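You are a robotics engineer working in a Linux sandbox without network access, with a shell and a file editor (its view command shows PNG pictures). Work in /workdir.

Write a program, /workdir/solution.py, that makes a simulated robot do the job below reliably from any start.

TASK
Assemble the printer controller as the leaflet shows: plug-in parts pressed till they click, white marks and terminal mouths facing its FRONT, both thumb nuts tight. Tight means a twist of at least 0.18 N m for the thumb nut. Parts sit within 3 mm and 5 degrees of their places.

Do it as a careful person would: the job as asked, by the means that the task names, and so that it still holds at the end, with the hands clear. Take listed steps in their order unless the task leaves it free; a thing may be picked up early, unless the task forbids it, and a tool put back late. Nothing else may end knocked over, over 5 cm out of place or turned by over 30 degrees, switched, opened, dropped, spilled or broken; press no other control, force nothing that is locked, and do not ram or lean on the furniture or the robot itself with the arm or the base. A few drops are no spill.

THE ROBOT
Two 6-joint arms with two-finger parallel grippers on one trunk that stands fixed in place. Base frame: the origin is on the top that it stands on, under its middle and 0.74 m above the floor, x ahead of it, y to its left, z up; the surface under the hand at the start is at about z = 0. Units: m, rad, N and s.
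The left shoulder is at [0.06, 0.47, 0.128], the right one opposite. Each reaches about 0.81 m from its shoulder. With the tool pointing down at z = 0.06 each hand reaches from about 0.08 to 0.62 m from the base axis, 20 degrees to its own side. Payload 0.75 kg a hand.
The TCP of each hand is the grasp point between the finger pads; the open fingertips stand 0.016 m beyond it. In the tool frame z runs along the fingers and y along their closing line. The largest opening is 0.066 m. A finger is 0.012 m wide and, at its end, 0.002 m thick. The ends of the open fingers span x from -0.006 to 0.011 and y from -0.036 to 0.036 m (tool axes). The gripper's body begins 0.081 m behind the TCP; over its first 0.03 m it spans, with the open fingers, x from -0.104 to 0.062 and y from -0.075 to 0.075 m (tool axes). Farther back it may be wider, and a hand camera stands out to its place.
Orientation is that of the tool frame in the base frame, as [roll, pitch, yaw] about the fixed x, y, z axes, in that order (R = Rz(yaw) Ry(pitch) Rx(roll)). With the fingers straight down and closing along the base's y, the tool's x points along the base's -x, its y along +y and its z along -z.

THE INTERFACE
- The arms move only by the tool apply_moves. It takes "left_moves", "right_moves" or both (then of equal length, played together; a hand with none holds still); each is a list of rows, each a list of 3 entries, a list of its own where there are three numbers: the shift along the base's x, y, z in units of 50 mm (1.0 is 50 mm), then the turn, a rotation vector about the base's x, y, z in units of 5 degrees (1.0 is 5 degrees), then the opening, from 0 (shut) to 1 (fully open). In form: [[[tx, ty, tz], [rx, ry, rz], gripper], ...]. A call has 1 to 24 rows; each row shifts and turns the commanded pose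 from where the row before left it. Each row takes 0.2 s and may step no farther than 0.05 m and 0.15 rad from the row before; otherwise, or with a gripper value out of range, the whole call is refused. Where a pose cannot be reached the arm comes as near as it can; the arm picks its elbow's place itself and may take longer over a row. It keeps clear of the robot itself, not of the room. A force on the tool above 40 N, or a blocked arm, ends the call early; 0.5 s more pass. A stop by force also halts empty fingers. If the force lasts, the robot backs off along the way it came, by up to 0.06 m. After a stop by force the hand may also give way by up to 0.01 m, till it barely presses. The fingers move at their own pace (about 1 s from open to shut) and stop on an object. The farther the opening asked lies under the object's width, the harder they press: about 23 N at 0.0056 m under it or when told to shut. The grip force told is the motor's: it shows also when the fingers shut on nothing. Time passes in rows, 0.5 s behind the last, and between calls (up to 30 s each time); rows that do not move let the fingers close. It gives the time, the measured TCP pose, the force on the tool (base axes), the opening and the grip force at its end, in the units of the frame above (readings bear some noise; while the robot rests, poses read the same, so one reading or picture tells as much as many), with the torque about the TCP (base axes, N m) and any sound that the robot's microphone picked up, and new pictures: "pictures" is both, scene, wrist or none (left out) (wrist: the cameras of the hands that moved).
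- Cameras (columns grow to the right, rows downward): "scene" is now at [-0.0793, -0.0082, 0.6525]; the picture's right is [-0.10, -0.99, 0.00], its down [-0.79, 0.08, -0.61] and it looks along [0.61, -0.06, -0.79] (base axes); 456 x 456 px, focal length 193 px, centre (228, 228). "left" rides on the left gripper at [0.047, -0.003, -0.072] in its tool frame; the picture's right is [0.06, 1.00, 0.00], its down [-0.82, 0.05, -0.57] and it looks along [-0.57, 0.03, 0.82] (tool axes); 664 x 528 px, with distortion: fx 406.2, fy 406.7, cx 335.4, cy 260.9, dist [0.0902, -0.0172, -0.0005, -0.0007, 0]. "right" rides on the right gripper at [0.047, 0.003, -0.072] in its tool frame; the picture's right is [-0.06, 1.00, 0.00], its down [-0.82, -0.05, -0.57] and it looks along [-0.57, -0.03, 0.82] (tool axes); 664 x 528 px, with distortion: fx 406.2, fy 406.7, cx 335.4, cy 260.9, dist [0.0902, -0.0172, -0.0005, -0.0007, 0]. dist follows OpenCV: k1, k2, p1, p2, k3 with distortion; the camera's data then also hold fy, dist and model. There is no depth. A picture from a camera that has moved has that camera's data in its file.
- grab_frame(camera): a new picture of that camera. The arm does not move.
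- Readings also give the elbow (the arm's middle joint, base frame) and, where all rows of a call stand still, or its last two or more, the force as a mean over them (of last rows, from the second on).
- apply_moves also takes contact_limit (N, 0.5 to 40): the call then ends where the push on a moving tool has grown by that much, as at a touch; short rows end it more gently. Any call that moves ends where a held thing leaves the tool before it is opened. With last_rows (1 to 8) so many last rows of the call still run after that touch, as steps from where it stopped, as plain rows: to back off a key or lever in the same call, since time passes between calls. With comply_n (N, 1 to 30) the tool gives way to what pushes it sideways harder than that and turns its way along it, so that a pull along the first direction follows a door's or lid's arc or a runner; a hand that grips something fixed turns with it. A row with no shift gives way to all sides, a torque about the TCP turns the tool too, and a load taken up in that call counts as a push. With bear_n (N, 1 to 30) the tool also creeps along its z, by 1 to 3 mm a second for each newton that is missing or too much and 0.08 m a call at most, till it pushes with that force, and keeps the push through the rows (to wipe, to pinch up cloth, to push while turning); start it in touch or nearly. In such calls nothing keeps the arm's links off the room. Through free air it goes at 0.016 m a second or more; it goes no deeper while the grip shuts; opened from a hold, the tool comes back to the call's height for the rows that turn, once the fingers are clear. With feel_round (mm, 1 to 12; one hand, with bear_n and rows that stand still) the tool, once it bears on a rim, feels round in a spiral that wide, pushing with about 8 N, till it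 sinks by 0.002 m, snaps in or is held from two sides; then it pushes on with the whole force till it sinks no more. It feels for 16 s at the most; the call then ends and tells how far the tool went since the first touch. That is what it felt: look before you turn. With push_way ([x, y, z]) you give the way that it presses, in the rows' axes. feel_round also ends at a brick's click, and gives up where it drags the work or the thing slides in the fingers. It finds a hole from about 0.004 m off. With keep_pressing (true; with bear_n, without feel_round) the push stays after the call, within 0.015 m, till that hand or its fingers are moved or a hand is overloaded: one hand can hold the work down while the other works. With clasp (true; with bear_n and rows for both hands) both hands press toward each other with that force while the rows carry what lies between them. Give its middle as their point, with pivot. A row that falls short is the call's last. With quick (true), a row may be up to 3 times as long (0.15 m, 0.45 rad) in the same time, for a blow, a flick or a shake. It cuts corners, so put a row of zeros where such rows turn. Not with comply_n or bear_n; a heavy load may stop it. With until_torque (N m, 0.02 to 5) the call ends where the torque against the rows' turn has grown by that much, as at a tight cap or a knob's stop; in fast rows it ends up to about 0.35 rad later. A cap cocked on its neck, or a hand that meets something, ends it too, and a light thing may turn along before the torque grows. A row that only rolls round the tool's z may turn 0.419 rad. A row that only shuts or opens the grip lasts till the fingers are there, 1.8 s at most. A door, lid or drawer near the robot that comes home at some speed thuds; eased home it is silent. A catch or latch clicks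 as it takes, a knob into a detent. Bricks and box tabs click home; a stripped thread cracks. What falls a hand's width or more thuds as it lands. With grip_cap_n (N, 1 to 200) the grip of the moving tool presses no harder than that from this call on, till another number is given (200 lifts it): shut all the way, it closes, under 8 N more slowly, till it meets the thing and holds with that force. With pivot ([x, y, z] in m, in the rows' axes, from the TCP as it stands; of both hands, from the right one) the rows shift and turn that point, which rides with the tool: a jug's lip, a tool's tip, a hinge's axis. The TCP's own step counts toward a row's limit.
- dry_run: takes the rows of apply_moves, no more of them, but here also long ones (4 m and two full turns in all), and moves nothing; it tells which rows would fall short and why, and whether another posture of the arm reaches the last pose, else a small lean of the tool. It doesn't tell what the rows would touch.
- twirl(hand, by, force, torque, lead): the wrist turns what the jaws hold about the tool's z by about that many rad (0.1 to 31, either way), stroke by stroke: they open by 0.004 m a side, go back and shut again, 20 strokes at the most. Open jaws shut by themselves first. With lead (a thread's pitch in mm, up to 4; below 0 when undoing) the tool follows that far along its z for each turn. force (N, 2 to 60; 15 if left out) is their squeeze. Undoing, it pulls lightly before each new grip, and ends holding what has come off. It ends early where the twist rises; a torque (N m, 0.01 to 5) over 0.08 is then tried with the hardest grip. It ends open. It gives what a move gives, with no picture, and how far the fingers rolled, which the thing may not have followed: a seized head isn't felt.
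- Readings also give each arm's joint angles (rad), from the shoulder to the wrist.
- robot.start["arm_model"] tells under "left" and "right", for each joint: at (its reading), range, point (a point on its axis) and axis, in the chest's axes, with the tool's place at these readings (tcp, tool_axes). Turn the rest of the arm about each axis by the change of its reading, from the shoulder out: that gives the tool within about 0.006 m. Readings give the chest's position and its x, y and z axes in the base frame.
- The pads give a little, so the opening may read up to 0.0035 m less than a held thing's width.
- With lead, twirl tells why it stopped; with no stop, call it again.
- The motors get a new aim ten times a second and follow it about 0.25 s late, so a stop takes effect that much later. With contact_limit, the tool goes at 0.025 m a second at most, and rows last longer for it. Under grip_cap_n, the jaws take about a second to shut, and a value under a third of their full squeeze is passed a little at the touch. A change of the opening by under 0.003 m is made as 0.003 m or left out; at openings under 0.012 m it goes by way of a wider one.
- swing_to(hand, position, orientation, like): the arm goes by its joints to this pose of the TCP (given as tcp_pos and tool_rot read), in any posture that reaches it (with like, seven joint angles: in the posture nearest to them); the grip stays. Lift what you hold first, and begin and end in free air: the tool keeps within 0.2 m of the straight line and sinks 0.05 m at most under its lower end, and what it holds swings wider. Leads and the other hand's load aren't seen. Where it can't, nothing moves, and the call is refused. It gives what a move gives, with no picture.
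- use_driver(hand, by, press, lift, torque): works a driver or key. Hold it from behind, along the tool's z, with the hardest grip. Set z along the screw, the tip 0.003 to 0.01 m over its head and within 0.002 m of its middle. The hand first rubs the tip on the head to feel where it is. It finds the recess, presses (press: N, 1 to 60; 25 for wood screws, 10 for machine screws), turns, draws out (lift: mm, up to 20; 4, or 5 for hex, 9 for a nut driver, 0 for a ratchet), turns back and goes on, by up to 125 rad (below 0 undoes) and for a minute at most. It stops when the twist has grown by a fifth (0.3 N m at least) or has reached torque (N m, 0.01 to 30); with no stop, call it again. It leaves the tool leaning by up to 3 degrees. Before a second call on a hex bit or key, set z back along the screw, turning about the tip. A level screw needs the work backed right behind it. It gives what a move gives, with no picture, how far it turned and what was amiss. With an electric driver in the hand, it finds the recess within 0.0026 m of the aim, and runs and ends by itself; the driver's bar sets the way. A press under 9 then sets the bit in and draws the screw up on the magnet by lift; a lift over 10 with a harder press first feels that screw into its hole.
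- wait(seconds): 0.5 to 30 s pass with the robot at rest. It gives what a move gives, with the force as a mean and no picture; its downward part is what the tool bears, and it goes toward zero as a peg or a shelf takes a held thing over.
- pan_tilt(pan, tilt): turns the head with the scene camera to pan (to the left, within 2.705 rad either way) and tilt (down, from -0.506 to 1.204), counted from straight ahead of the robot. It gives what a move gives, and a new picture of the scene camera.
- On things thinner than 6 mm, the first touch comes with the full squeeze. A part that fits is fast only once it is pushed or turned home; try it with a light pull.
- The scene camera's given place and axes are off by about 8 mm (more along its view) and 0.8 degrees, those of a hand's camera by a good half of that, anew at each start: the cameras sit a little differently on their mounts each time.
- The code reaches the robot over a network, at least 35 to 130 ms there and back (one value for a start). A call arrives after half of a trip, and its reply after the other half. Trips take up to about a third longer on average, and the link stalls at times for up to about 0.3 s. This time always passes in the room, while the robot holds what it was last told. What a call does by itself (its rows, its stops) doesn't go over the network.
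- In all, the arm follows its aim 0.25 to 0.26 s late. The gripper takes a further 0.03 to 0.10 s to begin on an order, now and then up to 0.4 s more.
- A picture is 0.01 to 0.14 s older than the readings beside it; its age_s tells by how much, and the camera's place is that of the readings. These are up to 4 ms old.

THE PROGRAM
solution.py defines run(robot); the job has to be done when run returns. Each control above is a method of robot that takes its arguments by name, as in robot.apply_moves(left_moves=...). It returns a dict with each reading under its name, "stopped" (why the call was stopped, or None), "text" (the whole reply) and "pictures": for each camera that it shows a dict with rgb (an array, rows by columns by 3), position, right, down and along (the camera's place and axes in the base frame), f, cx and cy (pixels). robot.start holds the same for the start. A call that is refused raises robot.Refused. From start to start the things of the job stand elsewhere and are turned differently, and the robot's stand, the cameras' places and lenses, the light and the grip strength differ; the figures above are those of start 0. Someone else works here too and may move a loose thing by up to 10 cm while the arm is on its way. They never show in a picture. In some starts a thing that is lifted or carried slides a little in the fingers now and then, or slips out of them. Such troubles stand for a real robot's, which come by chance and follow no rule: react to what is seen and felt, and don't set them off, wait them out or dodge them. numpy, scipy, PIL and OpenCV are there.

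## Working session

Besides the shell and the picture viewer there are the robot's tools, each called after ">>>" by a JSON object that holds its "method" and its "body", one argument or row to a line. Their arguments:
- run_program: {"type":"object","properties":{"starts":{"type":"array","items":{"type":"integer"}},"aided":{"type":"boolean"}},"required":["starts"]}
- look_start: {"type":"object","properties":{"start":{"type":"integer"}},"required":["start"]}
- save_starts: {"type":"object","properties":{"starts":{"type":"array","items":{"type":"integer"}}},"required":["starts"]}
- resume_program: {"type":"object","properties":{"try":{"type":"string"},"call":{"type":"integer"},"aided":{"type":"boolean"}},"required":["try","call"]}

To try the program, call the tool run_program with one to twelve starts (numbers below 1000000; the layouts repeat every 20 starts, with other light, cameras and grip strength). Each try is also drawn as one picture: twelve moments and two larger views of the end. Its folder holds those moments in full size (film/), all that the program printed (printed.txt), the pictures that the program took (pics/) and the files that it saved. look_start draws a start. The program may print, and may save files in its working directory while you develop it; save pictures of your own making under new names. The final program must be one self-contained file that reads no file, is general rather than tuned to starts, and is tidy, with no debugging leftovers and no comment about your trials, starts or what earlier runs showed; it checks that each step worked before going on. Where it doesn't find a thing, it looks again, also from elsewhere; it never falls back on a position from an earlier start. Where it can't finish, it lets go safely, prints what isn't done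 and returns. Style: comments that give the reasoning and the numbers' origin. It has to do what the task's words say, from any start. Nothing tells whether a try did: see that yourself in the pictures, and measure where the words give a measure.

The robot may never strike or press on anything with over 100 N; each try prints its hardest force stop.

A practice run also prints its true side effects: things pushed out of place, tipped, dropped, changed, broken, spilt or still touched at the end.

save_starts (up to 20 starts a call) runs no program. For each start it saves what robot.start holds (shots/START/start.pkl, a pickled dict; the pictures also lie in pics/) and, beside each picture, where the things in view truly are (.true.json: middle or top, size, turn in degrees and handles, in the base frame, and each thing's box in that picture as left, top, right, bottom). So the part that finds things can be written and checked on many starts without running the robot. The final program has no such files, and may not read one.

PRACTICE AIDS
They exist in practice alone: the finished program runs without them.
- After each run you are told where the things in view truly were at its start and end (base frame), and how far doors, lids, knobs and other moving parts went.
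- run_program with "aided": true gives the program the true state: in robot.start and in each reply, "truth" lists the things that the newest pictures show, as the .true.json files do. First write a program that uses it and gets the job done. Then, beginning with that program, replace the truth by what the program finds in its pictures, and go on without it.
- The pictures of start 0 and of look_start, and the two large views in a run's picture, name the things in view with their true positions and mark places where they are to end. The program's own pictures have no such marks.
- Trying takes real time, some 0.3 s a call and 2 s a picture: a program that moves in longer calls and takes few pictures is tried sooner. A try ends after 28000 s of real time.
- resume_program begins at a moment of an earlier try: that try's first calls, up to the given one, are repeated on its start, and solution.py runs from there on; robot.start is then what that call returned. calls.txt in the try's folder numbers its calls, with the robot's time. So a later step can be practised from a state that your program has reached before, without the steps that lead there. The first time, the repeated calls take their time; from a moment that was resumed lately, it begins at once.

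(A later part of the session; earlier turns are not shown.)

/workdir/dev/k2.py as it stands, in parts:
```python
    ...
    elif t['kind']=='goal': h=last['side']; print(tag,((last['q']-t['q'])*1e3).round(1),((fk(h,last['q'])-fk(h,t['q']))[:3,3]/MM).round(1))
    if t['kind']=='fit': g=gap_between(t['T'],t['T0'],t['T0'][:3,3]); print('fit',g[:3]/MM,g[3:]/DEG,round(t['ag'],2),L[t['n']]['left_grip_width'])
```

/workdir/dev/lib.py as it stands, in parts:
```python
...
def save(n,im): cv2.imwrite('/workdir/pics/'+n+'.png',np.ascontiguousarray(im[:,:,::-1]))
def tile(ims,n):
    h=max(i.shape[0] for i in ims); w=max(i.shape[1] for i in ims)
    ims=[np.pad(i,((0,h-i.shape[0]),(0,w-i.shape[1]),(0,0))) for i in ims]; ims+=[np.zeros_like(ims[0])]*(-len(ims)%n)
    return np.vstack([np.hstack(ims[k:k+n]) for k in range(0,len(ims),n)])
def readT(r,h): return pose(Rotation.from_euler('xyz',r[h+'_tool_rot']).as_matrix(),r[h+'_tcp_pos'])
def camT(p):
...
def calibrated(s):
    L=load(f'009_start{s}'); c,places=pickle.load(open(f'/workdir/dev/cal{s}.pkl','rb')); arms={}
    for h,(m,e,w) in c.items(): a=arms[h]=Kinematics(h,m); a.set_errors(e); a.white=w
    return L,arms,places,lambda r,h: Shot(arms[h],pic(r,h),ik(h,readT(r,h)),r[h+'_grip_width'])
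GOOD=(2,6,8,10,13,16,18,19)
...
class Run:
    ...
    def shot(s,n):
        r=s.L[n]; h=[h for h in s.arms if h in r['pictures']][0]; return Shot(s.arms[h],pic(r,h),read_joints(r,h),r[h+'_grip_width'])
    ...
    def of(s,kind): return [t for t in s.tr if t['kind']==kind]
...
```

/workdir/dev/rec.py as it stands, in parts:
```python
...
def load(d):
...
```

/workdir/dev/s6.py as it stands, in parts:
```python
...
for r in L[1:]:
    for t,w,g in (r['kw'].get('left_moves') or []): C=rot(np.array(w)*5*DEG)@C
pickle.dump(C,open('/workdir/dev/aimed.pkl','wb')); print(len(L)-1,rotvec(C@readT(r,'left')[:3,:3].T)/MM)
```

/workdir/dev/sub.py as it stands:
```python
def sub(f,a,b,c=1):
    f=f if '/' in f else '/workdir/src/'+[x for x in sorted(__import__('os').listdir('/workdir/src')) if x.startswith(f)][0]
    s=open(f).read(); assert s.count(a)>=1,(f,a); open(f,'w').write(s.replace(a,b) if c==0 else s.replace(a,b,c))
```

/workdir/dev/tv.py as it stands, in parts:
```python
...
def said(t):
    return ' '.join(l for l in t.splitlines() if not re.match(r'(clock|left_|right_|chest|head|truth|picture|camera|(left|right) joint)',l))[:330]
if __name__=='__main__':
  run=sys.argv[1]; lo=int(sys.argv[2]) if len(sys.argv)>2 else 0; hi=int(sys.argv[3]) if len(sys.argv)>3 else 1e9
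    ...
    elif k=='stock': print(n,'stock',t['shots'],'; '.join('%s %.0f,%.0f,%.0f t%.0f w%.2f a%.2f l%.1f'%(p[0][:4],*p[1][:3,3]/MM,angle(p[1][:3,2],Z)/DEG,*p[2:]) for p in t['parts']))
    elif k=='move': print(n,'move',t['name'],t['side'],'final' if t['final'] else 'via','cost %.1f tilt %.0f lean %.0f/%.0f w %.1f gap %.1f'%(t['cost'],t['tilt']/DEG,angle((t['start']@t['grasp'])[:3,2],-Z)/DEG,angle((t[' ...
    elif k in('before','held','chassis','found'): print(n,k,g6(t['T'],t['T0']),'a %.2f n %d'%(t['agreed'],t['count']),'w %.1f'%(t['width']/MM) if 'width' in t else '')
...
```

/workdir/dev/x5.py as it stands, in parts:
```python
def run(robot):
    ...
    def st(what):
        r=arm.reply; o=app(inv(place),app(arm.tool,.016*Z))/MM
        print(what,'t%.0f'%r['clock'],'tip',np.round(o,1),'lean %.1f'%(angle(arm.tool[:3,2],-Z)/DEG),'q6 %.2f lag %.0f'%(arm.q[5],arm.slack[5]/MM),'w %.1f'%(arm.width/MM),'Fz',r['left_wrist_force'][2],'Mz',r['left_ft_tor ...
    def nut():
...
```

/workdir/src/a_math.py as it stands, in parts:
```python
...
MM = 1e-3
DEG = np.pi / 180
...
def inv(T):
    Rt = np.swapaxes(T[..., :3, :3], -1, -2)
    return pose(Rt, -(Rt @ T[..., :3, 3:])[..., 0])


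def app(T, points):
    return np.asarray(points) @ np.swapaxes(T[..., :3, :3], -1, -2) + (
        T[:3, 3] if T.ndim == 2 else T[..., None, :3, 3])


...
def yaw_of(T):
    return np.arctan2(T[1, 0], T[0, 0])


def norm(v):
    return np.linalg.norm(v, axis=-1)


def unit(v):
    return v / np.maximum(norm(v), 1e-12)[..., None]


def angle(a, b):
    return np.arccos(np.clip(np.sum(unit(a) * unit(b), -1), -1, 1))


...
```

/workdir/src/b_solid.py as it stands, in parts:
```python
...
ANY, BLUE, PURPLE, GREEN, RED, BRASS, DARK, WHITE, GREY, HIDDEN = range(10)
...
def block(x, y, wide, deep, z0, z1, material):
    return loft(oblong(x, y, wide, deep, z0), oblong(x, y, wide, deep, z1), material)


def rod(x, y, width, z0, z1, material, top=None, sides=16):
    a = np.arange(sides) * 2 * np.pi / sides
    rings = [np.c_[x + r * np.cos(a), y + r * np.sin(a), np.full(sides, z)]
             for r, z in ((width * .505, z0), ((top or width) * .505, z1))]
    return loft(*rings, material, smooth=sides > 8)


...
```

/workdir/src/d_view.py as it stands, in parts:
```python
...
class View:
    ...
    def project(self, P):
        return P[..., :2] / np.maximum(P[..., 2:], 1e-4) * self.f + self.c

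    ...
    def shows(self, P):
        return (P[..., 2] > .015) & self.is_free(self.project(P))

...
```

```bash
cd /workdir && cat > dev/o2.py <<'E'
from lib import *
from tv import said
for run in ['009_start%d'%s for s in (2,4,5,6,8,10,13,16,18,19)]+['025_start%d'%s for s in (1,2,4,8,10,13)]+['024_start6','021_start6']:
    L=load(run); print(run,time.strftime('%H:%M:%S',time.gmtime(L[0]['real'])),'real %.0f sim %.0f cpu %.0f calls %d pics %d'%(L[-1]['real']-L[0]['real'],L[-1].get('clock',0)-L[0]['clock'],L[-1]['cpu'],len(L),sum(len(r['pictures']) for r in L)))
for s in (1,2,8,10,13):
    run='025_start%d'%s; L=load(run)
    for r in L:
        if r.get('stopped') and 'torque' not in r['stopped']:
            print(s,r['n'],{k:v for k,v in r['kw'].items() if 'moves' not in k},len(list(r['kw'].values())[0]),r['stopped'][:90])
import json
P=[]
for s in range(20):
    for f in glob.glob('/workdir/shots/%d/pics/*.true.json'%s):
        for t in json.load(open(f)) if isinstance(json.load(open(f)),list) else json.load(open(f)).get('things',[]):
            if max(t['size'])<.04: P.append((*t['centre'],s))
P=np.array(P); print(P.min(0),P.max(0)); d=norm(P[:,:2]-[.06,-.47]); print(np.unique(d.round(3))[:6]); d=norm(P[:,:2]); print(np.unique(d.round(3))[:6]); print(np.unique(P[:,0].round(3))[:8])
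E
cd dev && python o2.py | cut -c1-220
```

```text
009_start2 13:05:07 real 164 sim 129 cpu 3 calls 76 pics 65
009_start4 13:05:10 real 160 sim 127 cpu 3 calls 74 pics 63
009_start5 13:06:20 real 143 sim 118 cpu 3 calls 72 pics 61
009_start6 13:06:18 real 149 sim 128 cpu 3 calls 73 pics 61
009_start8 13:06:20 real 153 sim 133 cpu 3 calls 73 pics 61
009_start10 13:06:19 real 152 sim 133 cpu 3 calls 74 pics 63
009_start13 13:05:47 real 153 sim 127 cpu 3 calls 72 pics 61
009_start16 13:05:46 real 151 sim 122 cpu 3 calls 74 pics 63
009_start18 13:05:11 real 167 sim 135 cpu 3 calls 76 pics 64
009_start19 13:05:47 real 157 sim 130 cpu 3 calls 74 pics 63
025_start1 18:45:17 real 7976 sim 5439 cpu 369 calls 2582 pics 639
025_start2 18:45:13 real 12517 sim 9548 cpu 881 calls 4292 pics 1296
025_start4 18:45:17 real 222 sim 196 cpu 30 calls 77 pics 36
025_start8 18:45:38 real 13478 sim 8399 cpu 692 calls 4137 pics 950
025_start10 18:45:36 real 9012 sim 5944 cpu 468 calls 2784 pics 689
025_start13 18:45:17 real 7069 sim 4645 cpu 291 calls 2265 pics 441
024_start6 18:36:00 real 421 sim 174 cpu 3 calls 98 pics 10
021_start6 17:29:27 real 345 sim 278 cpu 17 calls 144 pics 29
1 215 {'bear_n': 5, 'push_way': [0, 0, -1], 'feel_round': 2.5} 5 stopped in row 5 (left hand): it sank and bears again, or is held from two sides; the comm
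1 457 {'bear_n': 5, 'push_way': [0, 0, -1], 'feel_round': 2.5} 5 stopped in row 5 (left hand): it sank and bears again, or is held from two sides; the comm
1 948 {} 2 stopped in row 2 (right hand): the force on the tool passed its limit at 40 N (the reading
1 963 {} 2 stopped in row 2 (right hand): the force on the tool passed its limit at 40 N (the reading
1 1396 {} 2 stopped in row 2 (left hand): the force on the tool passed its limit at 40 N (the readings
1 1406 {} 16 stopped in row 12 (left hand): the held thing left the tool; the commanded pose is now the
2 224 {'bear_n': 5, 'push_way': [0, 0, -1], 'feel_round': 2.5} 5 stopped in row 5 (left hand): it sank and bears again, or is held from two sides; the comm
2 330 {'bear_n': 5, 'push_way': [0, 0, -1], 'feel_round': 2.5} 5 stopped in row 5 (right hand): it sank and bears again, or is held from two sides; the com
2 380 {'bear_n': 5, 'push_way': [0, 0, -1], 'feel_round': 2.5} 5 stopped in row 5 (right hand): it sank and bears again, or is held from two sides; the com
2 2816 {} 8 stopped in row 5 (left hand): the force on the tool passed its limit at 42 N (the readings
2 3351 {} 7 stopped in row 6 (left hand): the force on the tool passed its limit at 41 N (the readings
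2 3395 {} 2 stopped in row 2 (left hand): the force on the tool passed its limit at 40 N (the readings
2 3552 {} 7 stopped in row 6 (left hand): the force on the tool passed its limit at 42 N (the readings
2 3614 {} 2 stopped in row 2 (left hand): the force on the tool passed its limit at 46 N (the readings
2 3671 {} 9 stopped in row 2 (left hand): the force on the tool passed its limit at 43 N (the readings
2 3729 {} 8 stopped in row 5 (left hand): the force on the tool passed its limit at 40 N (the readings
2 3789 {} 7 stopped in row 4 (left hand): the force on the tool passed its limit at 41 N (the readings
2 3834 {} 2 stopped in row 2 (left hand): the held thing left the tool; the commanded pose is now the 
8 132 {'bear_n': 5, 'push_way': [0, 0, -1], 'feel_round': 2.5} 5 stopped in row 5 (left hand): it sank and bears again, or is held from two sides; the comm
8 136 {} 2 stopped in row 2 (left hand): the force on the tool passed its limit at 40 N (the readings
8 339 {'bear_n': 5, 'push_way': [0, 0, -1], 'feel_round': 2.5} 5 stopped in row 5 (right hand): it sank and bears again, or is held from two sides; the com
8 379 {'bear_n': 5, 'push_way': [0, 0, -1], 'feel_round': 2.5} 5 stopped in row 5 (right hand): it sank and bears again, or is held from two sides; the com
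8 2564 {'until_torque': 0.25} 24 stopped in row 18 (left hand): the held thing left the tool; the commanded pose is now the
8 2594 {'until_torque': 0.25} 24 stopped in row 6 (left hand): the held thing left the tool; the commanded pose is now the 
8 3770 {'until_torque': 0.25} 8 stopped in row 7 (left hand): the held thing left the tool; the commanded pose is now the 
10 1272 {} 8 stopped in row 4 (left hand): the force on the tool passed its limit at 44 N (the readings
10 1366 {} 8 stopped in row 6 (left hand): the force on the tool passed its limit at 43 N (the readings
10 1421 {} 8 stopped in row 5 (left hand): the force on the tool passed its limit at 44 N (the readings
10 1502 {} 8 stopped in row 3 (left hand): the force on the tool passed its limit at 40 N (the readings
10 1557 {} 8 stopped in row 4 (left hand): the force on the tool passed its limit at 40 N (the readings
10 1787 {'bear_n': 5, 'push_way': [0, 0, -1], 'feel_round': 2.5} 5 stopped in row 5 (left hand): it sank and bears again, or is held from two sides; the comm
10 1921 {'bear_n': 5, 'push_way': [0, 0, -1], 'feel_round': 2.5} 5 stopped in row 5 (right hand): it sank and bears again, or is held from two sides; the com
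13 707 {} 13 stopped in row 4 (left hand): the held thing left the tool; the commanded pose is now the 
13 1035 {} 16 stopped in row 4 (left hand): the held thing left the tool; the commanded pose is now the 
13 1277 {'bear_n': 5, 'push_way': [0, 0, -1], 'feel_round': 2.5} 5 stopped in row 5 (right hand): it sank and bears again, or is held from two sides; the com
13 1367 {'bear_n': 5, 'push_way': [0, 0, -1], 'feel_round': 2.5} 5 stopped in row 5 (right hand): it sank and bears again, or is held from two sides; the com
13 2012 {'until_torque': 0.25} 24 stopped in row 11 (right hand): the force on the tool passed its limit at 40 N (the readin
13 2027 {'until_torque': 0.25} 24 stopped in row 8 (right hand): the held thing left the tool; the commanded pose is now the
13 2041 {'until_torque': 0.25} 24 stopped in row 8 (right hand): the held thing left the tool; the commanded pose is now the
13 2056 {'until_torque': 0.25} 24 stopped in row 13 (right hand): the held thing left the tool; the commanded pose is now th
[-0.01 -0.41  0.    0.  ] [ 0.52  0.14  0.03 19.  ]
[0.12 0.16 0.16 0.17 0.17 0.17]
[0.1  0.12 0.14 0.15 0.16 0.16]
[-0.01  0.03  0.04  0.05  0.07  0.07  0.07  0.07]
```

```bash
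cd /workdir/dev && python - <<'E'
from lib import *
L=load('025_start13')
for r in L[420:470]:
    if r.get('truth'):
        for t in r['truth']:
            if 'fuse' in t['name']: print(r['n'],t)
        break
E
python tv.py 025_start10 1069 1480 | cut -c1-200 | head -90
```

```text
420 {'name': 'flat fuse', 'centre': [0.371, 0.037, 0.045], 'size': [0.006, 0.019, 0.019], 'yaw': -101.0, 'tilt': 0, 'foot_top_z': [0.035, 0.054]}
420 {'name': 'flat fuse', 'centre': [0.245, -0.367, 0.012], 'size': [0.006, 0.019, 0.019], 'yaw': -97.0, 'tilt': 90, 'foot_top_z': [0.009, 0.015]}
1069 ckpt 10 2290.9
1069 seat 10 terminal block
1075 stock 3 term 227,-356,16 t90 w1.17 a0.71 l0.4
1075 move terminal block right via cost 9.7 tilt 90 lean 45/31 w 21.8 gap 3.5 tip [ 5 -1 11] y [ 0  0 -1] z [ 0.7 -0.7  0. ]
1078 before [0.0 0.4 -0.3 | 0 0 0] a 0.84 n 257 
1084 gripped 20.1 of 21.8 [ 0.5  0.4 -0.7]
1087 held [0.2 0.1 4.6 | -0 16 0] a 0.86 n 169 w 20.1
1091 held [-0.0 -0.8 -0.0 | 0 -0 0] a 0.90 n 165 w 20.1
1105 stock 3 term 208,-6,17 t90 w0.87 a0.61 l0.0
1111 stock 6 term 208,-6,17 t90 w0.83 a0.65 l0.0
1111 move terminal block left via cost 4.5 tilt 90 lean 37/53 w 12.7 gap 3.5 tip [ 2  0 11] y [0 1 0] z [ 0.8  0.  -0.6]
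1114 before [-0.7 0.6 -0.2 | 0 -0 -1] a 0.59 n 313 
1124 gripped 11.8 of 12.7 [-0.2 -0.7 -0.9]
1127 held [-1.1 0.2 -0.1 | 0 -1 0] a 0.73 n 112 w 11.8
1130 held [2.4 0.6 -1.3 | -0 15 0] a 0.70 n 100 w 11.8
1130 trouble the terminal block has turned in the fingers
1138 held [-0.1 -0.0 0.1 | 0 -1 -0] a 0.72 n 80 w 11.8
1151 stock 3 term 223,4,17 t90 w0.83 a0.63 l0.1
1158 stock 6 term 223,5,17 t90 w0.87 a0.64 l0.1
1158 move terminal block right via cost 5.0 tilt 90 lean 38/53 w 12.7 gap 3.5 tip [ 2  0 11] y [0 1 0] z [ 0.8  0.  -0.6]
1163 before [-0.2 -0.2 0.1 | -1 0 -0] a 0.78 n 227 
1168 gripped 11.8 of 12.7 [-0.7 -0.3  0.5]
1171 held [0.1 0.2 -0.0 | -0 2 0] a 0.63 n 122 w 11.8
1175 held [0.1 -0.0 -0.6 | -0 3 0] a 0.71 n 100 w 11.8
1175 trouble the terminal block has turned in the fingers
1183 held [-0.3 0.0 -0.6 | -0 -3 0] a 0.83 n 123 w 11.8
1196 stock 3 term 213,1,17 t90 w0.93 a0.69 l0.1
1203 stock 6 term 213,1,17 t90 w0.89 a0.67 l0.1
1203 move terminal block left via cost 6.7 tilt 90 lean 0/0 w 12.7 gap 3.5 tip [ 4  0 15] y [0 1 0] z [1. 0. 0.]
1207 before [0.2 0.7 0.1 | 1 0 1] a 0.79 n 338 
1216 gripped 11.8 of 12.7 [-0.1  0.3  0.1]
1219 held [-0.1 -0.1 -0.4 | 0 1 -0] a 0.71 n 132 w 11.8
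1222 held [-0.1 -0.0 0.4 | 0 -0 -0] a 0.78 n 134 w 11.8
1243 stock 3 term 296,194,27 t121 w0.90 a0.68 l0.1
1249 stock 6 term 296,193,26 t117 w0.91 a0.68 l0.1
1249 move terminal block left via cost 6.7 tilt 117 lean 12/15 w 12.7 gap 3.5 tip [ 5  0 14] y [ 0 -1  0] z [1.  0.  0.3]
1251 before [0.4 0.2 0.1 | 0 1 0] a 0.61 n 232 
1256 gripped 11.8 of 12.7 [ 0.5  0.3 -0.8]
1259 held [-0.3 0.3 0.1 | 0 1 -0] a 0.71 n 137 w 11.8
1262 held [0.0 -0.2 -0.0 | 0 -0 0] a 0.74 n 147 w 11.8
1272 trouble the left arm was stopped: stopped in row 4 (left hand): the force on the tool passed its limit at 44 N ; 
1280 held [-0.0 0.1 -0.9 | 0 2 -0] a 0.76 n 138 w 11.8
1295 stock 3 term 230,1,17 t90 w0.85 a0.62 l0.0
1301 stock 6 term 230,1,17 t90 w0.89 a0.64 l0.1
1301 move terminal block left via cost 6.6 tilt 90 lean 0/0 w 12.7 gap 3.5 tip [ 1  0 12] y [0 1 0] z [1. 0. 0.]
1303 before [0.0 0.3 0.3 | -1 -0 0] a 0.72 n 333 
1307 gripped 11.8 of 12.7 [-0.9  0.2 -0.2]
1310 held [-0.3 -0.2 -0.1 | 0 -1 -0] a 0.80 n 125 w 11.8
1314 held [0.0 0.0 -0.0 | -0 -0 -0] a 0.77 n 122 w 11.8
1336 stock 3 term 296,193,27 t123 w0.90 a0.66 l0.1
1343 stock 6 term 296,192,27 t118 w0.91 a0.67 l0.1
1343 move terminal block left via cost 6.8 tilt 118 lean 13/15 w 12.7 gap 3.5 tip [ 2  0 13] y [ 0 -1  0] z [1.  0.  0.3]
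1345 before [0.1 0.5 0.2 | 1 0 0] a 0.58 n 259 
1350 gripped 11.8 of 12.7 [-0.1  1.  -0.6]
1353 held [-1.2 0.5 0.3 | 1 -0 -0] a 0.76 n 138 w 11.8
1356 held [0.1 -0.2 -0.1 | 0 -0 0] a 0.79 n 144 w 11.8
1366 trouble the left arm was stopped: stopped in row 6 (left hand): the force on the tool passed its limit at 43 N ; 
1374 held [1.2 -0.1 -4.0 | 0 2 -0] a 0.75 n 134 w 11.8
1388 stock 3 term 230,-2,17 t90 w0.89 a0.67 l0.0
1394 stock 6 term 230,-2,17 t90 w0.93 a0.68 l0.1
1394 move terminal block left via cost 6.9 tilt 90 lean 0/0 w 12.7 gap 3.5 tip [ 4  0 12] y [ 0 -1  0] z [1. 0. 0.]
1397 before [0.2 -0.1 0.0 | -0 0 1] a 0.76 n 266 
1406 gripped 11.8 of 12.7 [ 0.8  0.1 -1.7]
1409 held [-0.1 0.0 -0.0 | 0 -0 -0] a 0.65 n 130 w 11.8
1411 held [-0.2 0.1 0.4 | 0 2 -0] a 0.76 n 136 w 11.8
1421 trouble the left arm was stopped: stopped in row 5 (left hand): the force on the tool passed its limit at 44 N ; 
1429 held [0.1 0.4 -3.1 | 1 -0 -1] a 0.74 n 125 w 11.8
1449 stock 3 term 207,2,17 t90 w0.92 a0.68 l0.2
1449 move terminal block left via cost 6.7 tilt 90 lean 8/7 w 12.7 gap 3.5 tip [ 4  0 17] y [0 1 0] z [ 1.   0.  -0.1]
1452 before [0.6 -0.0 0.3 | -0 1 -0] a 0.74 n 323 
1456 gripped 11.8 of 12.7 [ 0.2 -0.1 -0.5]
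1459 held [0.2 -0.3 0.3 | 0 -1 -0] a 0.60 n 156 w 11.8
1462 held [0.0 0.1 0.4 | -0 -1 -0] a 0.69 n 171 w 11.8
1477 stock 3 term 302,193,28 t124 w0.90 a0.68 l0.1
1477 move terminal block left via cost 6.9 tilt 124 lean 11/9 w 12.7 gap 3.5 tip [ 7  0 15] y [0 1 0] z [0.9 0.  0.4]
1480 before [0.2 0.2 0.2 | -0 -0 0] a 0.73 n 321 
```

```bash
cd /workdir/dev && cat > sh.py <<'E'
"sh.py run n...: the pictures of these calls (or the last before)"
from lib import *
R=Run(sys.argv[1]); ims=[]
for n in map(int,sys.argv[2:]):
    m=max(p for p in R.pics if p<=n); im=(255*(R.shot(m).rgb/255.)**.75).astype(np.uint8); cv2.putText(im,str(m),(5,20),0,.7,(255,255,0),2); ims.append(im)
save('a',cv2.resize(tile(ims,3 if len(ims)>4 else 2),None,fx=.75,fy=.75,interpolation=cv2.INTER_AREA))
E
python sh.py 025_start10 1219 1222 1243 1249 1259 1262
cat > raw.py <<'E'
"raw.py run from to: calls with pose and force"
from lib import *
from tv import said
L=load(sys.argv[1])
for r in L[int(sys.argv[2]):int(sys.argv[3])+1]:
    kw=r['kw']; h='left' if 'left_moves' in kw else 'right'
    if 'refused' in r: print(r['n'],'REFUSED',r['refused'][:200]); continue
    if h+'_tcp_pos' not in r: print(r['n'],r['call']); continue
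    rows=kw.get(h+'_moves',[]); T=readT(r,h)
    print(r['n'],h[0],len(rows),'d',(np.sum([x[0] for x in rows],0)*50).round(1) if rows else '',{k:v for k,v in kw.items() if 'moves' not in k and k!='push_way'} or '','p',(T[:3,3]/MM).round(1),'lean %.0f'%(angle(T[:3,2],-Z)/DEG),'F',np.round(r[h+'_wrist_force']).astype(int),'w %.1f'%(r[h+'_grip_width']/MM),said(r['text']).replace('stops so far','|')[:70])
E
python raw.py 025_start10 1219 1236; python raw.py 025_start10 1262 1273
```

```text
1219 l 1 d [0. 0. 0.] {'pictures': 'wrist'} p [230.6  -3.7  72.1] lean 0 F [-1 -1 -6] w 11.8 
1220 l 13 d [ 52.9 123.2  22.4]  p [283.1 114.4 106.3] lean 1 F [  6 -10  -1] w 11.8 
1221 l 12 d [ 19.1  85.  -54.5]  p [302.7 200.3  61. ] lean 1 F [-1  0  4] w 11.8 
1222 l 1 d [0. 0. 0.] {'pictures': 'wrist'} p [302.6 200.4  60.9] lean 1 F [0 0 3] w 11.8 
1223 l 8 d [ -0.6   1.  -25.1]  p [302.6 200.5  38.3] lean 1 F [ 0  0 10] w 11.8 
1224 l 2 d [-0.5  0.6 -1.7]  p [302.7 200.4  38.2] lean 1 F [ 1 -1 13] w 11.8 
1225 l 2 d [-0.5  0.7 -1.7]  p [302.9 200.5  38.1] lean 1 F [ 0 -1 12] w 11.8 
1226 l 2 d [-0.6  0.6 -1.7]  p [303.  200.4  38.1] lean 0 F [-2  3 15] w 11.8 
1227 l 2 d [-0.7  0.7 -1.7]  p [303.  200.3  38. ] lean 0 F [-1 -1 18] w 11.8 
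1228 l 2 d [-0.7  0.7 -1.6]  p [303.1 200.4  37.8] lean 1 F [ 0 -1 20] w 11.8 
1229 l 2 d [-0.8  0.7 -1.5]  p [303.3 200.4  37.6] lean 1 F [-2  2 21] w 11.8 
1230 l 2 d [-0.9  0.7 -1.4]  p [303.3 200.4  37.5] lean 1 F [ 1 -2 24] w 11.8 
1231 l 2 d [-0.8  0.7 -1.4]  p [302.8 200.5  36.6] lean 1 F [-2  3 20] w 11.8 
1232 l 7 d [-0.5  0.7 -7.7]  p [303.1 202.3  29.6] lean 1 F [ 0  2 24] w 11.8 
1233 l 2 d [ 1.7 -0.9  3.3]  p [303.4 202.4  28.2] lean 1 F [ 0  1 18] w 11.8 
1234 l 1 d [0. 0. 0.]  p [300.7 203.7  24.9] lean 2 F [-2  1 17] w 19.5 
1235 l 6 d [-0.8  0.2 17.9]  p [294.4 210.9  26.9] lean 5 F [ 0  0 -6] w 19.8 
1236 l 9 d [-1.1  1.1 48.5]  p [294.  211.3  74.3] lean 5 F [ 0  0 -5] w 19.8 
1262 l 1 d [0. 0. 0.] {'pictures': 'wrist'} p [236.3 193.8  54.8] lean 14 F [-4  6  1] w 11.8 
1263 l 7 d [ -1.1   2.1 -23.6]  p [237.9 191.4  36.8] lean 14 F [-1  0 10] w 11.8 
1264 l 2 d [-0.7  1.7 -2.6]  p [237.9 191.3  36.7] lean 14 F [-2  2 15] w 11.8 
1265 l 2 d [-0.7  1.7 -2.5]  p [237.9 191.3  36.7] lean 14 F [-3  4 17] w 11.8 
1266 l 2 d [-0.7  1.7 -2.5]  p [237.8 191.3  36.7] lean 14 F [-2  2 23] w 11.8 
1267 l 2 d [-0.7  1.7 -2.5]  p [237.8 191.3  36.6] lean 14 F [-2  3 24] w 11.8 
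1268 l 2 d [-0.7  1.6 -2.4]  p [237.7 191.4  36.6] lean 14 F [ 1 -1 29] w 11.8 
1269 l 2 d [-0.7  1.6 -2.4]  p [237.7 191.5  36.4] lean 14 F [ 0  0 33] w 11.8 
1270 l 2 d [-0.6  1.5 -2.3]  p [237.8 191.6  35.8] lean 14 F [-2  1 35] w 11.8 
1271 l 2 d [-0.7  1.5 -2. ]  p [237.7 191.7  35.7] lean 14 F [-1  1 38] w 11.8 
1272 l 8 d [-1.4  1.8 -9.6]  p [237.7 191.3  34.7] lean 14 F [-2  2  0] w 11.8 |: 1, the hardest at 44 N stopped in row 4 (left hand): the force on t
1273 l 8 d [ 3.3 -3.8 49.7]  p [239.4 189.2  76.9] lean 14 F [-1  0 -5] w 11.8 |: 1, the hardest at 44 N
```

View /workdir/pics/a.png

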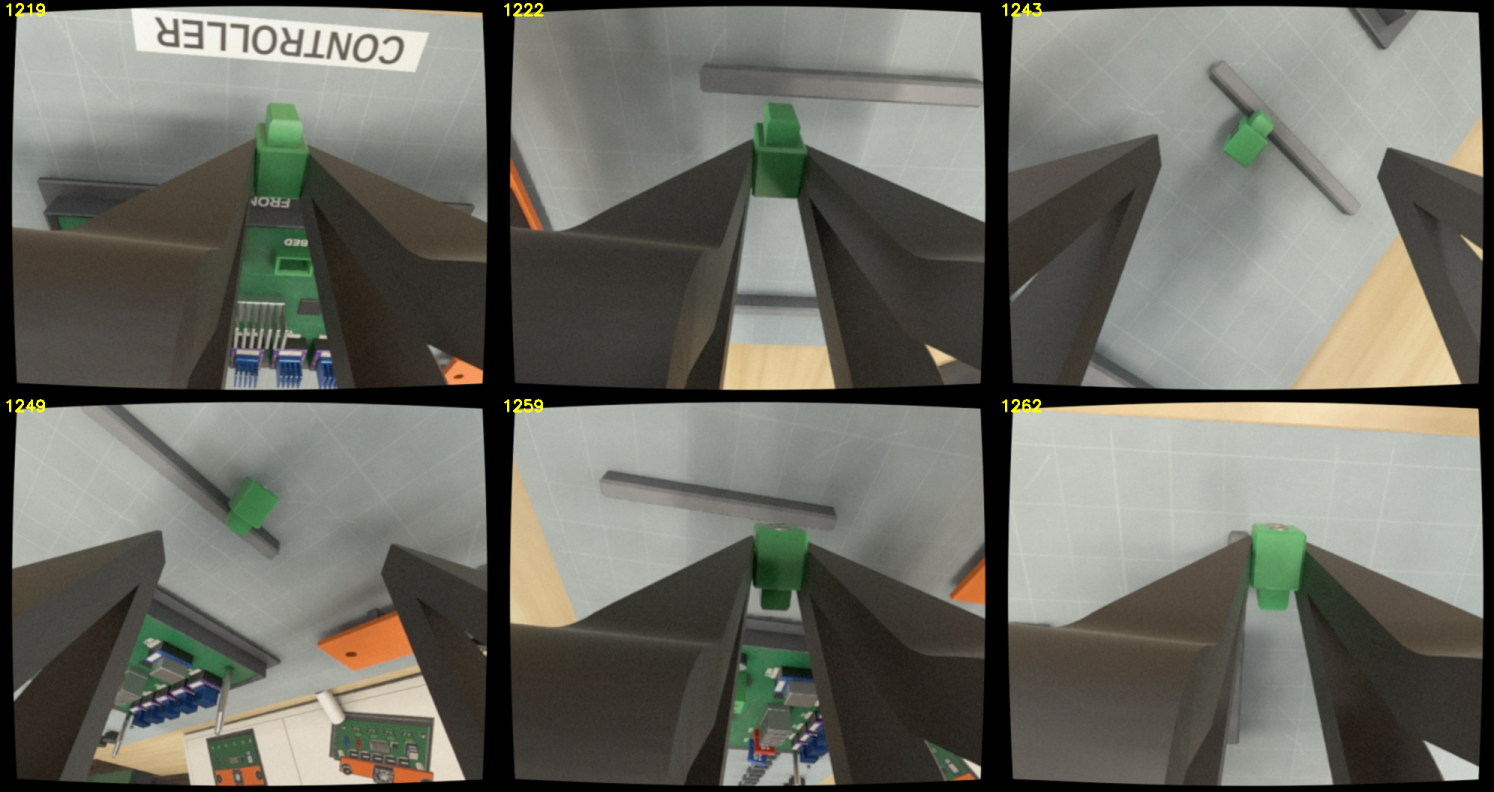

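```bash
cd /workdir/dev && cat > orth.py <<'E'
from lib import *
def ortho(R,ns,z,lo=(-380,-160),hi=(20,160),k=2):
    xs,ys=np.meshgrid(np.arange(lo[0],hi[0],1/k),np.arange(hi[1],lo[1],-1/k)); P=app(R.places['kit'],np.stack([xs,ys,0*xs+z],-1)*MM)
    best=np.zeros(xs.shape); out=np.zeros(xs.shape+(3,),np.uint8)
    for n in ns:
        s=R.shot(n); Q=app(inv(s.T),P); ok=s.shows(Q); w=ok*unit(s.T[:3,3]-P)[...,2]**4/norm(Q)
        px=np.float32(s.project(Q)); im=cv2.remap(s.rgb,px,None,cv2.INTER_LINEAR); m=w>best; out[m]=im[m]; best[m]=w[m]
    out=(255*(out/255.)**.8).astype(np.uint8)
    for x in range(-360,20,40): cv2.putText(out,str(x),(int((x-lo[0])*k)-14,14),0,.4,(255,255,0)); out[18:26,int((x-lo[0])*k)]=(255,255,0)
    for y in range(-140,160,20): cv2.putText(out,str(y),(0,int((hi[1]-y)*k)+4),0,.4,(255,255,0)); out[int((hi[1]-y)*k),34:42]=(255,255,0)
    return out
if __name__=='__main__':
  ims=[]
  for s in (10,13,2,8):
    R=Run('025_start%d'%s); n0=[t['n'] for t in R.of('seat') if t['k']==16][0]; n1=[t['n'] for t in R.of('seat') if t['k']==1][0]
    ns=[n for n in R.pics if n>n0 and 'left' in R.L[n]['pictures'] and R.L[n]['left_grip_width']>.06][:30]+[n for n in R.pics if n1<n<n0 and 'left' in R.L[n]['pictures'] and R.L[n]['left_grip_width']>.06][:40]
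    im=ortho(R,ns,5); ims.append(im)
    for name in ('board','bridge','chassis'):
        T=inv(R.places['kit'])@R.places[name]; print(s,name,(T[:3,3]/MM).round(1),round(yaw_of(T)/DEG,1))
  save('a',tile(ims,2))
E
python orth.py
```

```text
10 board [-250.8  -62.8   12. ] 0.0
10 bridge [-250.9   84.6   10. ] 0.1
10 chassis [-0.1  4.7  0. ] 0.1
13 board [-251.   -62.3   12. ] -0.0
13 bridge [-250.8   85.    10. ] -0.0
13 chassis [ 7.6 68.   0. ] 169.0
2 board [-250.5  -62.5   12. ] 0.1
2 bridge [-250.7   84.8   10. ] 0.1
2 chassis [-0.2  4.8  0. ] 0.1
8 board [-250.9  -62.5   12. ] 0.0
8 bridge [-250.9   84.8   10. ] -0.0
8 chassis [11.6  4.8  0. ] 0.0
```

View /workdir/pics/a.png

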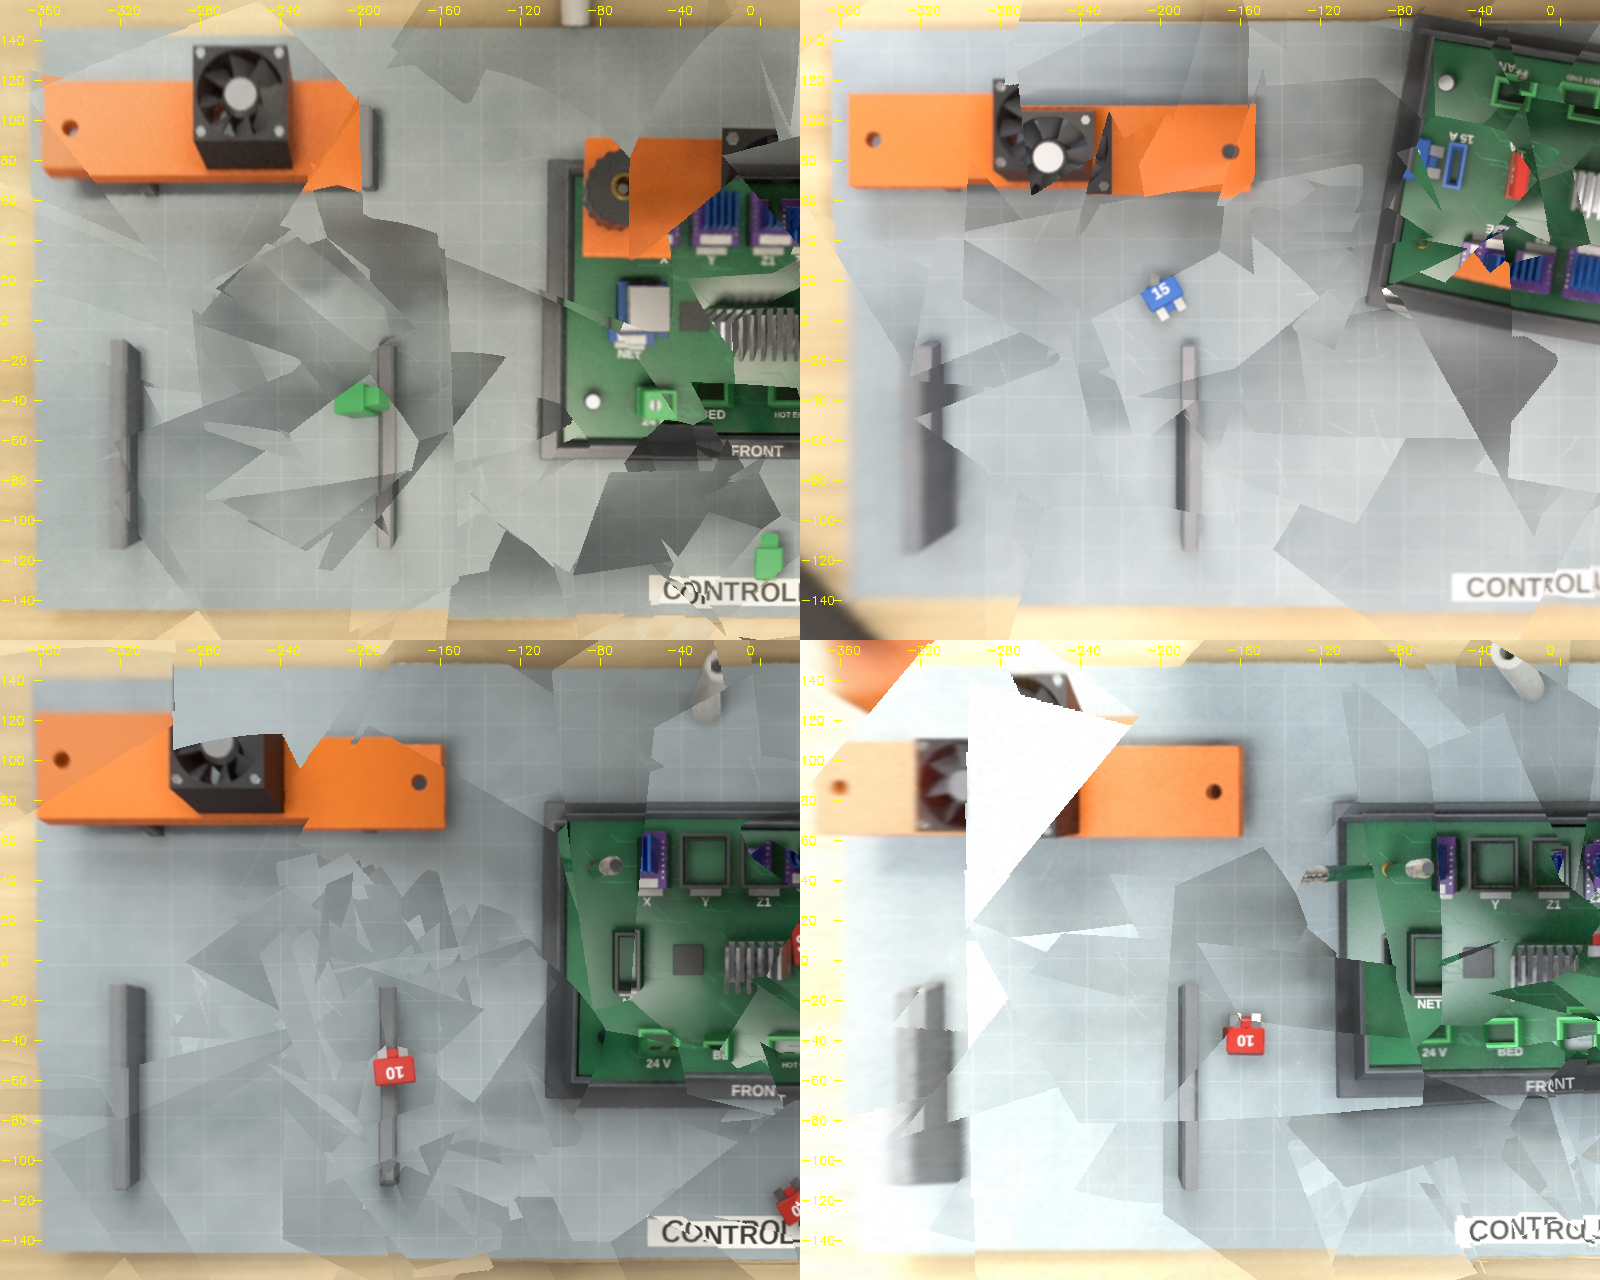

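```bash
cd /workdir/dev && python - <<'E'
from sub import sub
sub('c_models','''       + [rod(x, 100, 5, 0, 9, HIDDEN, sides=6) for x in (160, 210, 265, 325)])''','''       + [rod(x, 100, 5, 0, 9, HIDDEN, sides=6) for x in (160, 210, 265, 325)]
       # The rails on which the main board and the fan bridge lie.
       + [block(x, y, 6.5, deep, 0, 10, HIDDEN) for x, y, deep in
          ((-186, -62.5, 101), (-316, -62.5, 101), (-196, 85, 41), (-306, 85, 41))])''')
E
python tv.py 025_start1 397 831 | cut -c1-190 | grep -v " held \[-\?0\.. -\?0\.. -\?0\.. | -\?[012] -\?[012] -\?[012]\]" | head -120
```

```text
397 ckpt 6 901.0
397 seat 6 red fuse
403 stock 3 red  472,-239,12 t92 w0.46 a0.66 l0.4
403 move red fuse right via cost 9.1 tilt 92 lean 6/8 w 18.5 gap 3.5 tip [ 1  0 10] y [ 0 -1  0] z [-1.   0.   0.1]
405 before [-0.4 -0.1 0.1 | 0 -0 -0] a 0.78 n 218 
411 gripped 17.8 of 18.5 [ 0.1  0.1 -0.6]
429 stock 3 red  216,-7,11 t88 w0.49 a0.66 l0.3
429 move red fuse left final cost 7.6 tilt 88 lean 43/45 w 18.5 gap 3.5 tip [ 2  0 12] y [0 1 0] z [-0.7  0.  -0.7]
433 before [-0.0 0.1 0.3 | -0 -0 0] a 0.56 n 151 
437 gripped 17.6 of 18.5 [ 0.7 -0.9  0.2]
440 held [10.3 0.1 -2.8 | -0 38 0] a 0.51 n 71 w 17.6
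454 hover [0.1 0.2 8.5 | -0 1 0] 
456 borne [2.0 1.4 6.9 | 0 -1 -0] 
457 borne [-3.1 0.1 0.2 | 1 -2 0] the left tool went since the first touch: [-0.0016, 0.0054, -0.0065] stopped in row 5 (left hand): it sank and
458 pressed [-0.9 0.7 -0.8 | 2 -3 0] 
459 pressed [-0.4 1.0 -0.7 | 2 -3 0] 
460 after [-0.3 1.0 -1.0 | 1 -3 1] 
468 result [2.3 0.4 -2.4 | -0 -11 0] a 0.39
468 trouble the red fuse is not in its seat
489 stock 6 term 252,-144,15 t90 w1.36 a0.86 l0.3; red  345,-27,28 t90 w0.54 a0.73 l1.0
496 stock 3 red  345,-26,28 t90 w0.70 a0.67 l0.5
496 move red fuse left via cost 9.4 tilt 90 lean 7/8 w 18.5 gap 3.5 tip [ 1  0 10] y [0 1 0] z [-1.   0.   0.1]
499 before [0.1 -0.2 0.2 | 0 0 -0] a 0.60 n 188 
507 gripped 17.8 of 18.5 [ 0.  -0.5 -1.1]
526 stock 3 red  216,-8,11 t90 w0.88 a0.70 l0.3
526 move red fuse left final cost 7.9 tilt 90 lean 38/53 w 18.5 gap 3.5 tip [ 2  0 12] y [ 0 -1  0] z [-0.8  0.  -0.6]
530 before [0.1 0.6 -0.0 | -0 0 -0] a 0.58 n 184 
539 gripped 17.8 of 18.5 [-0.2 -0.1 -0.3]
542 held [-1.1 0.3 2.0 | -0 -5 0] a 0.77 n 123 w 17.8
545 held [2.2 -0.1 -4.1 | -0 9 0] a 0.76 n 127 w 17.8
545 chassis [0.5 0.8 -0.0 | 0 0 0] a 0.48 n 359 
545 trouble the red fuse cannot be seated as it is held
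566 stock 3 red  230,7,11 t90 w0.89 a0.67 l0.4
566 move red fuse right via cost 9.1 tilt 90 lean 0/0 w 18.5 gap 3.5 tip [-1  0 13] y [0 1 0] z [-1.  0. -0.]
571 before [-0.4 -0.3 0.1 | 0 -0 -0] a 0.77 n 184 
576 gripped 17.8 of 18.5 [-0.2  0.5 -0.6]
579 held [-0.4 -0.1 0.1 | 0 -6 0] a 0.84 n 117 w 17.8
598 stock 3 red  234,48,11 t90 w1.00 a0.77 l1.0
598 move red fuse left final cost 8.0 tilt 90 lean 53/38 w 18.5 gap 3.5 tip [-3  0 12] y [ 0 -1  0] z [ 0.6  0.  -0.8]
601 before [1.2 -0.8 -0.1 | -1 0 0] a 0.89 n 127 
606 gripped 17.8 of 18.5 [ 0.3 -0.7  0.7]
612 held [4.5 0.1 3.3 | 0 17 -0] a 0.76 n 111 w 17.8
618 hover [0.3 -0.3 8.9 | 0 1 0] 
620 borne [2.2 0.1 4.9 | 0 -0 0] 
621 borne [3.7 1.6 2.1 | -0 -1 -1] the left tool went since the first touch: [0.0019, -0.0013, -0.0029]
629 result [1.4 -0.2 4.6 | 1 -0 -2] a 0.53
629 move red fuse right final cost 0.1 tilt 1 lean 1/0 w 5.4 gap 3.5 tip [0 3 9] y [-1  0  0] z [ 0.  0. -1.]
633 before [-0.2 0.3 -0.1 | -0 0 -0] a 0.46 n 99 
638 gripped 4.3 of 5.4 [-0.2 -0.3  0.7]
639 pressed [-0.4 -0.4 2.1 | 1 1 -2] 
640 pressed [-0.8 -0.2 2.1 | 2 1 -2] 
649 result [-0.1 0.1 0.4 | -0 0 -2] a 0.43
649 move red fuse right final cost 0.1 tilt 0 lean 0/0 w 5.4 gap 3.5 tip [0 3 9] y [-1  0  0] z [ 0.  0. -1.]
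651 before [0.1 -0.1 0.1 | 0 0 0] a 0.57 n 142 
656 gripped 4.3 of 5.4 [-0.   0.5 -0.9]
657 pressed [-2.0 1.3 0.3 | 1 2 -1] 
658 pressed [-2.3 1.5 0.2 | 1 2 -1] 
668 result [-1.3 -0.3 -2.6 | -0 1 -0] a 0.38
668 trouble the red fuse is not in its seat
686 stock 5 term 252,-144,15 t90 w1.25 a0.88 l0.4; red  345,-49,31 t24 w0.34 a0.78 l0.7
693 stock 3 red  346,-49,30 t22 w0.24 a0.63 l0.3
693 move red fuse right final cost 0.3 tilt 22 lean 15/7 w 5.4 gap 3.5 tip [ 0 -1  9] y [-1  0  0] z [-0.  -0.1 -1. ]
695 before [-0.2 -0.1 0.2 | -0 0 0] a 0.83 n 152 
700 gripped 4.3 of 5.4 [-0.6 -1.1 -0.5]
703 held [-1.3 0.2 0.5 | 0 -2 0] a 0.83 n 35 w 4.3
706 held [-0.4 -0.0 4.5 | 1 -36 0] a 0.85 n 71 w 4.3
710 held [-2.7 0.4 -4.9 | -0 18 0] a 0.46 n 35 w 4.3
713 hover [0.2 0.3 9.0 | 0 -0 0] 
715 borne [-2.4 1.6 5.6 | 1 1 -0] 
716 borne [0.4 -0.4 0.8 | 1 1 1] the right tool went since the first touch: [-0.0021, -0.0032, -0.0047]
724 chassis [-1.0 -0.5 0.6 | -0 0 1] a 0.21 n 3288 
724 trouble the chassis is not where it was
744 stock 6 term 253,-144,16 t90 w1.12 a0.79 l0.3; red  339,-55,31 t21 w0.33 a0.77 l0.8
750 stock 3 red  339,-55,30 t22 w0.40 a0.76 l0.6
750 move red fuse right final cost 0.4 tilt 22 lean 19/7 w 5.4 gap 3.5 tip [ 0 -3  9] y [-1  0  0] z [-0.  -0.1 -1. ]
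752 before [-0.1 0.1 -0.1 | -0 0 -0] a 0.63 n 143 
758 gripped 4.3 of 5.4 [-0.7 -0.5 -0.3]
763 held [2.5 -0.2 0.4 | 0 14 -0] a 0.88 n 26 w 4.3
767 held [1.9 0.3 -1.0 | 0 -27 0] a 0.86 n 71 w 4.3
767 trouble the red fuse cannot be seated as it is held
775 held [-4.7 0.0 2.3 | -0 15 -0] a 0.89 n 18 w 4.3
793 stock 3 red  220,-0,9 t0 w0.74 a0.83 l0.5
793 move red fuse right final cost 0.3 tilt 0 lean 7/7 w 5.4 gap 3.5 tip [ 0 -3  9] y [1 0 0] z [-0.  -0.1 -1. ]
795 before [-0.2 0.1 0.1 | 0 0 -0] a 0.88 n 161 
800 gripped 4.3 of 5.4 [ 0.1  0.2 -0.6]
818 hover [0.2 -0.3 7.7 | -0 -0 -0] 
820 borne [-0.9 0.2 4.2 | -0 0 0] 
821 pressed [-1.3 -0.0 -1.4 | 0 1 -0] heard: snap
830 result [0.0 0.3 -0.5 | -0 -0 -0] a 0.65
831 ckpt 7 1829.2
831 seat 7 blue fuse
```

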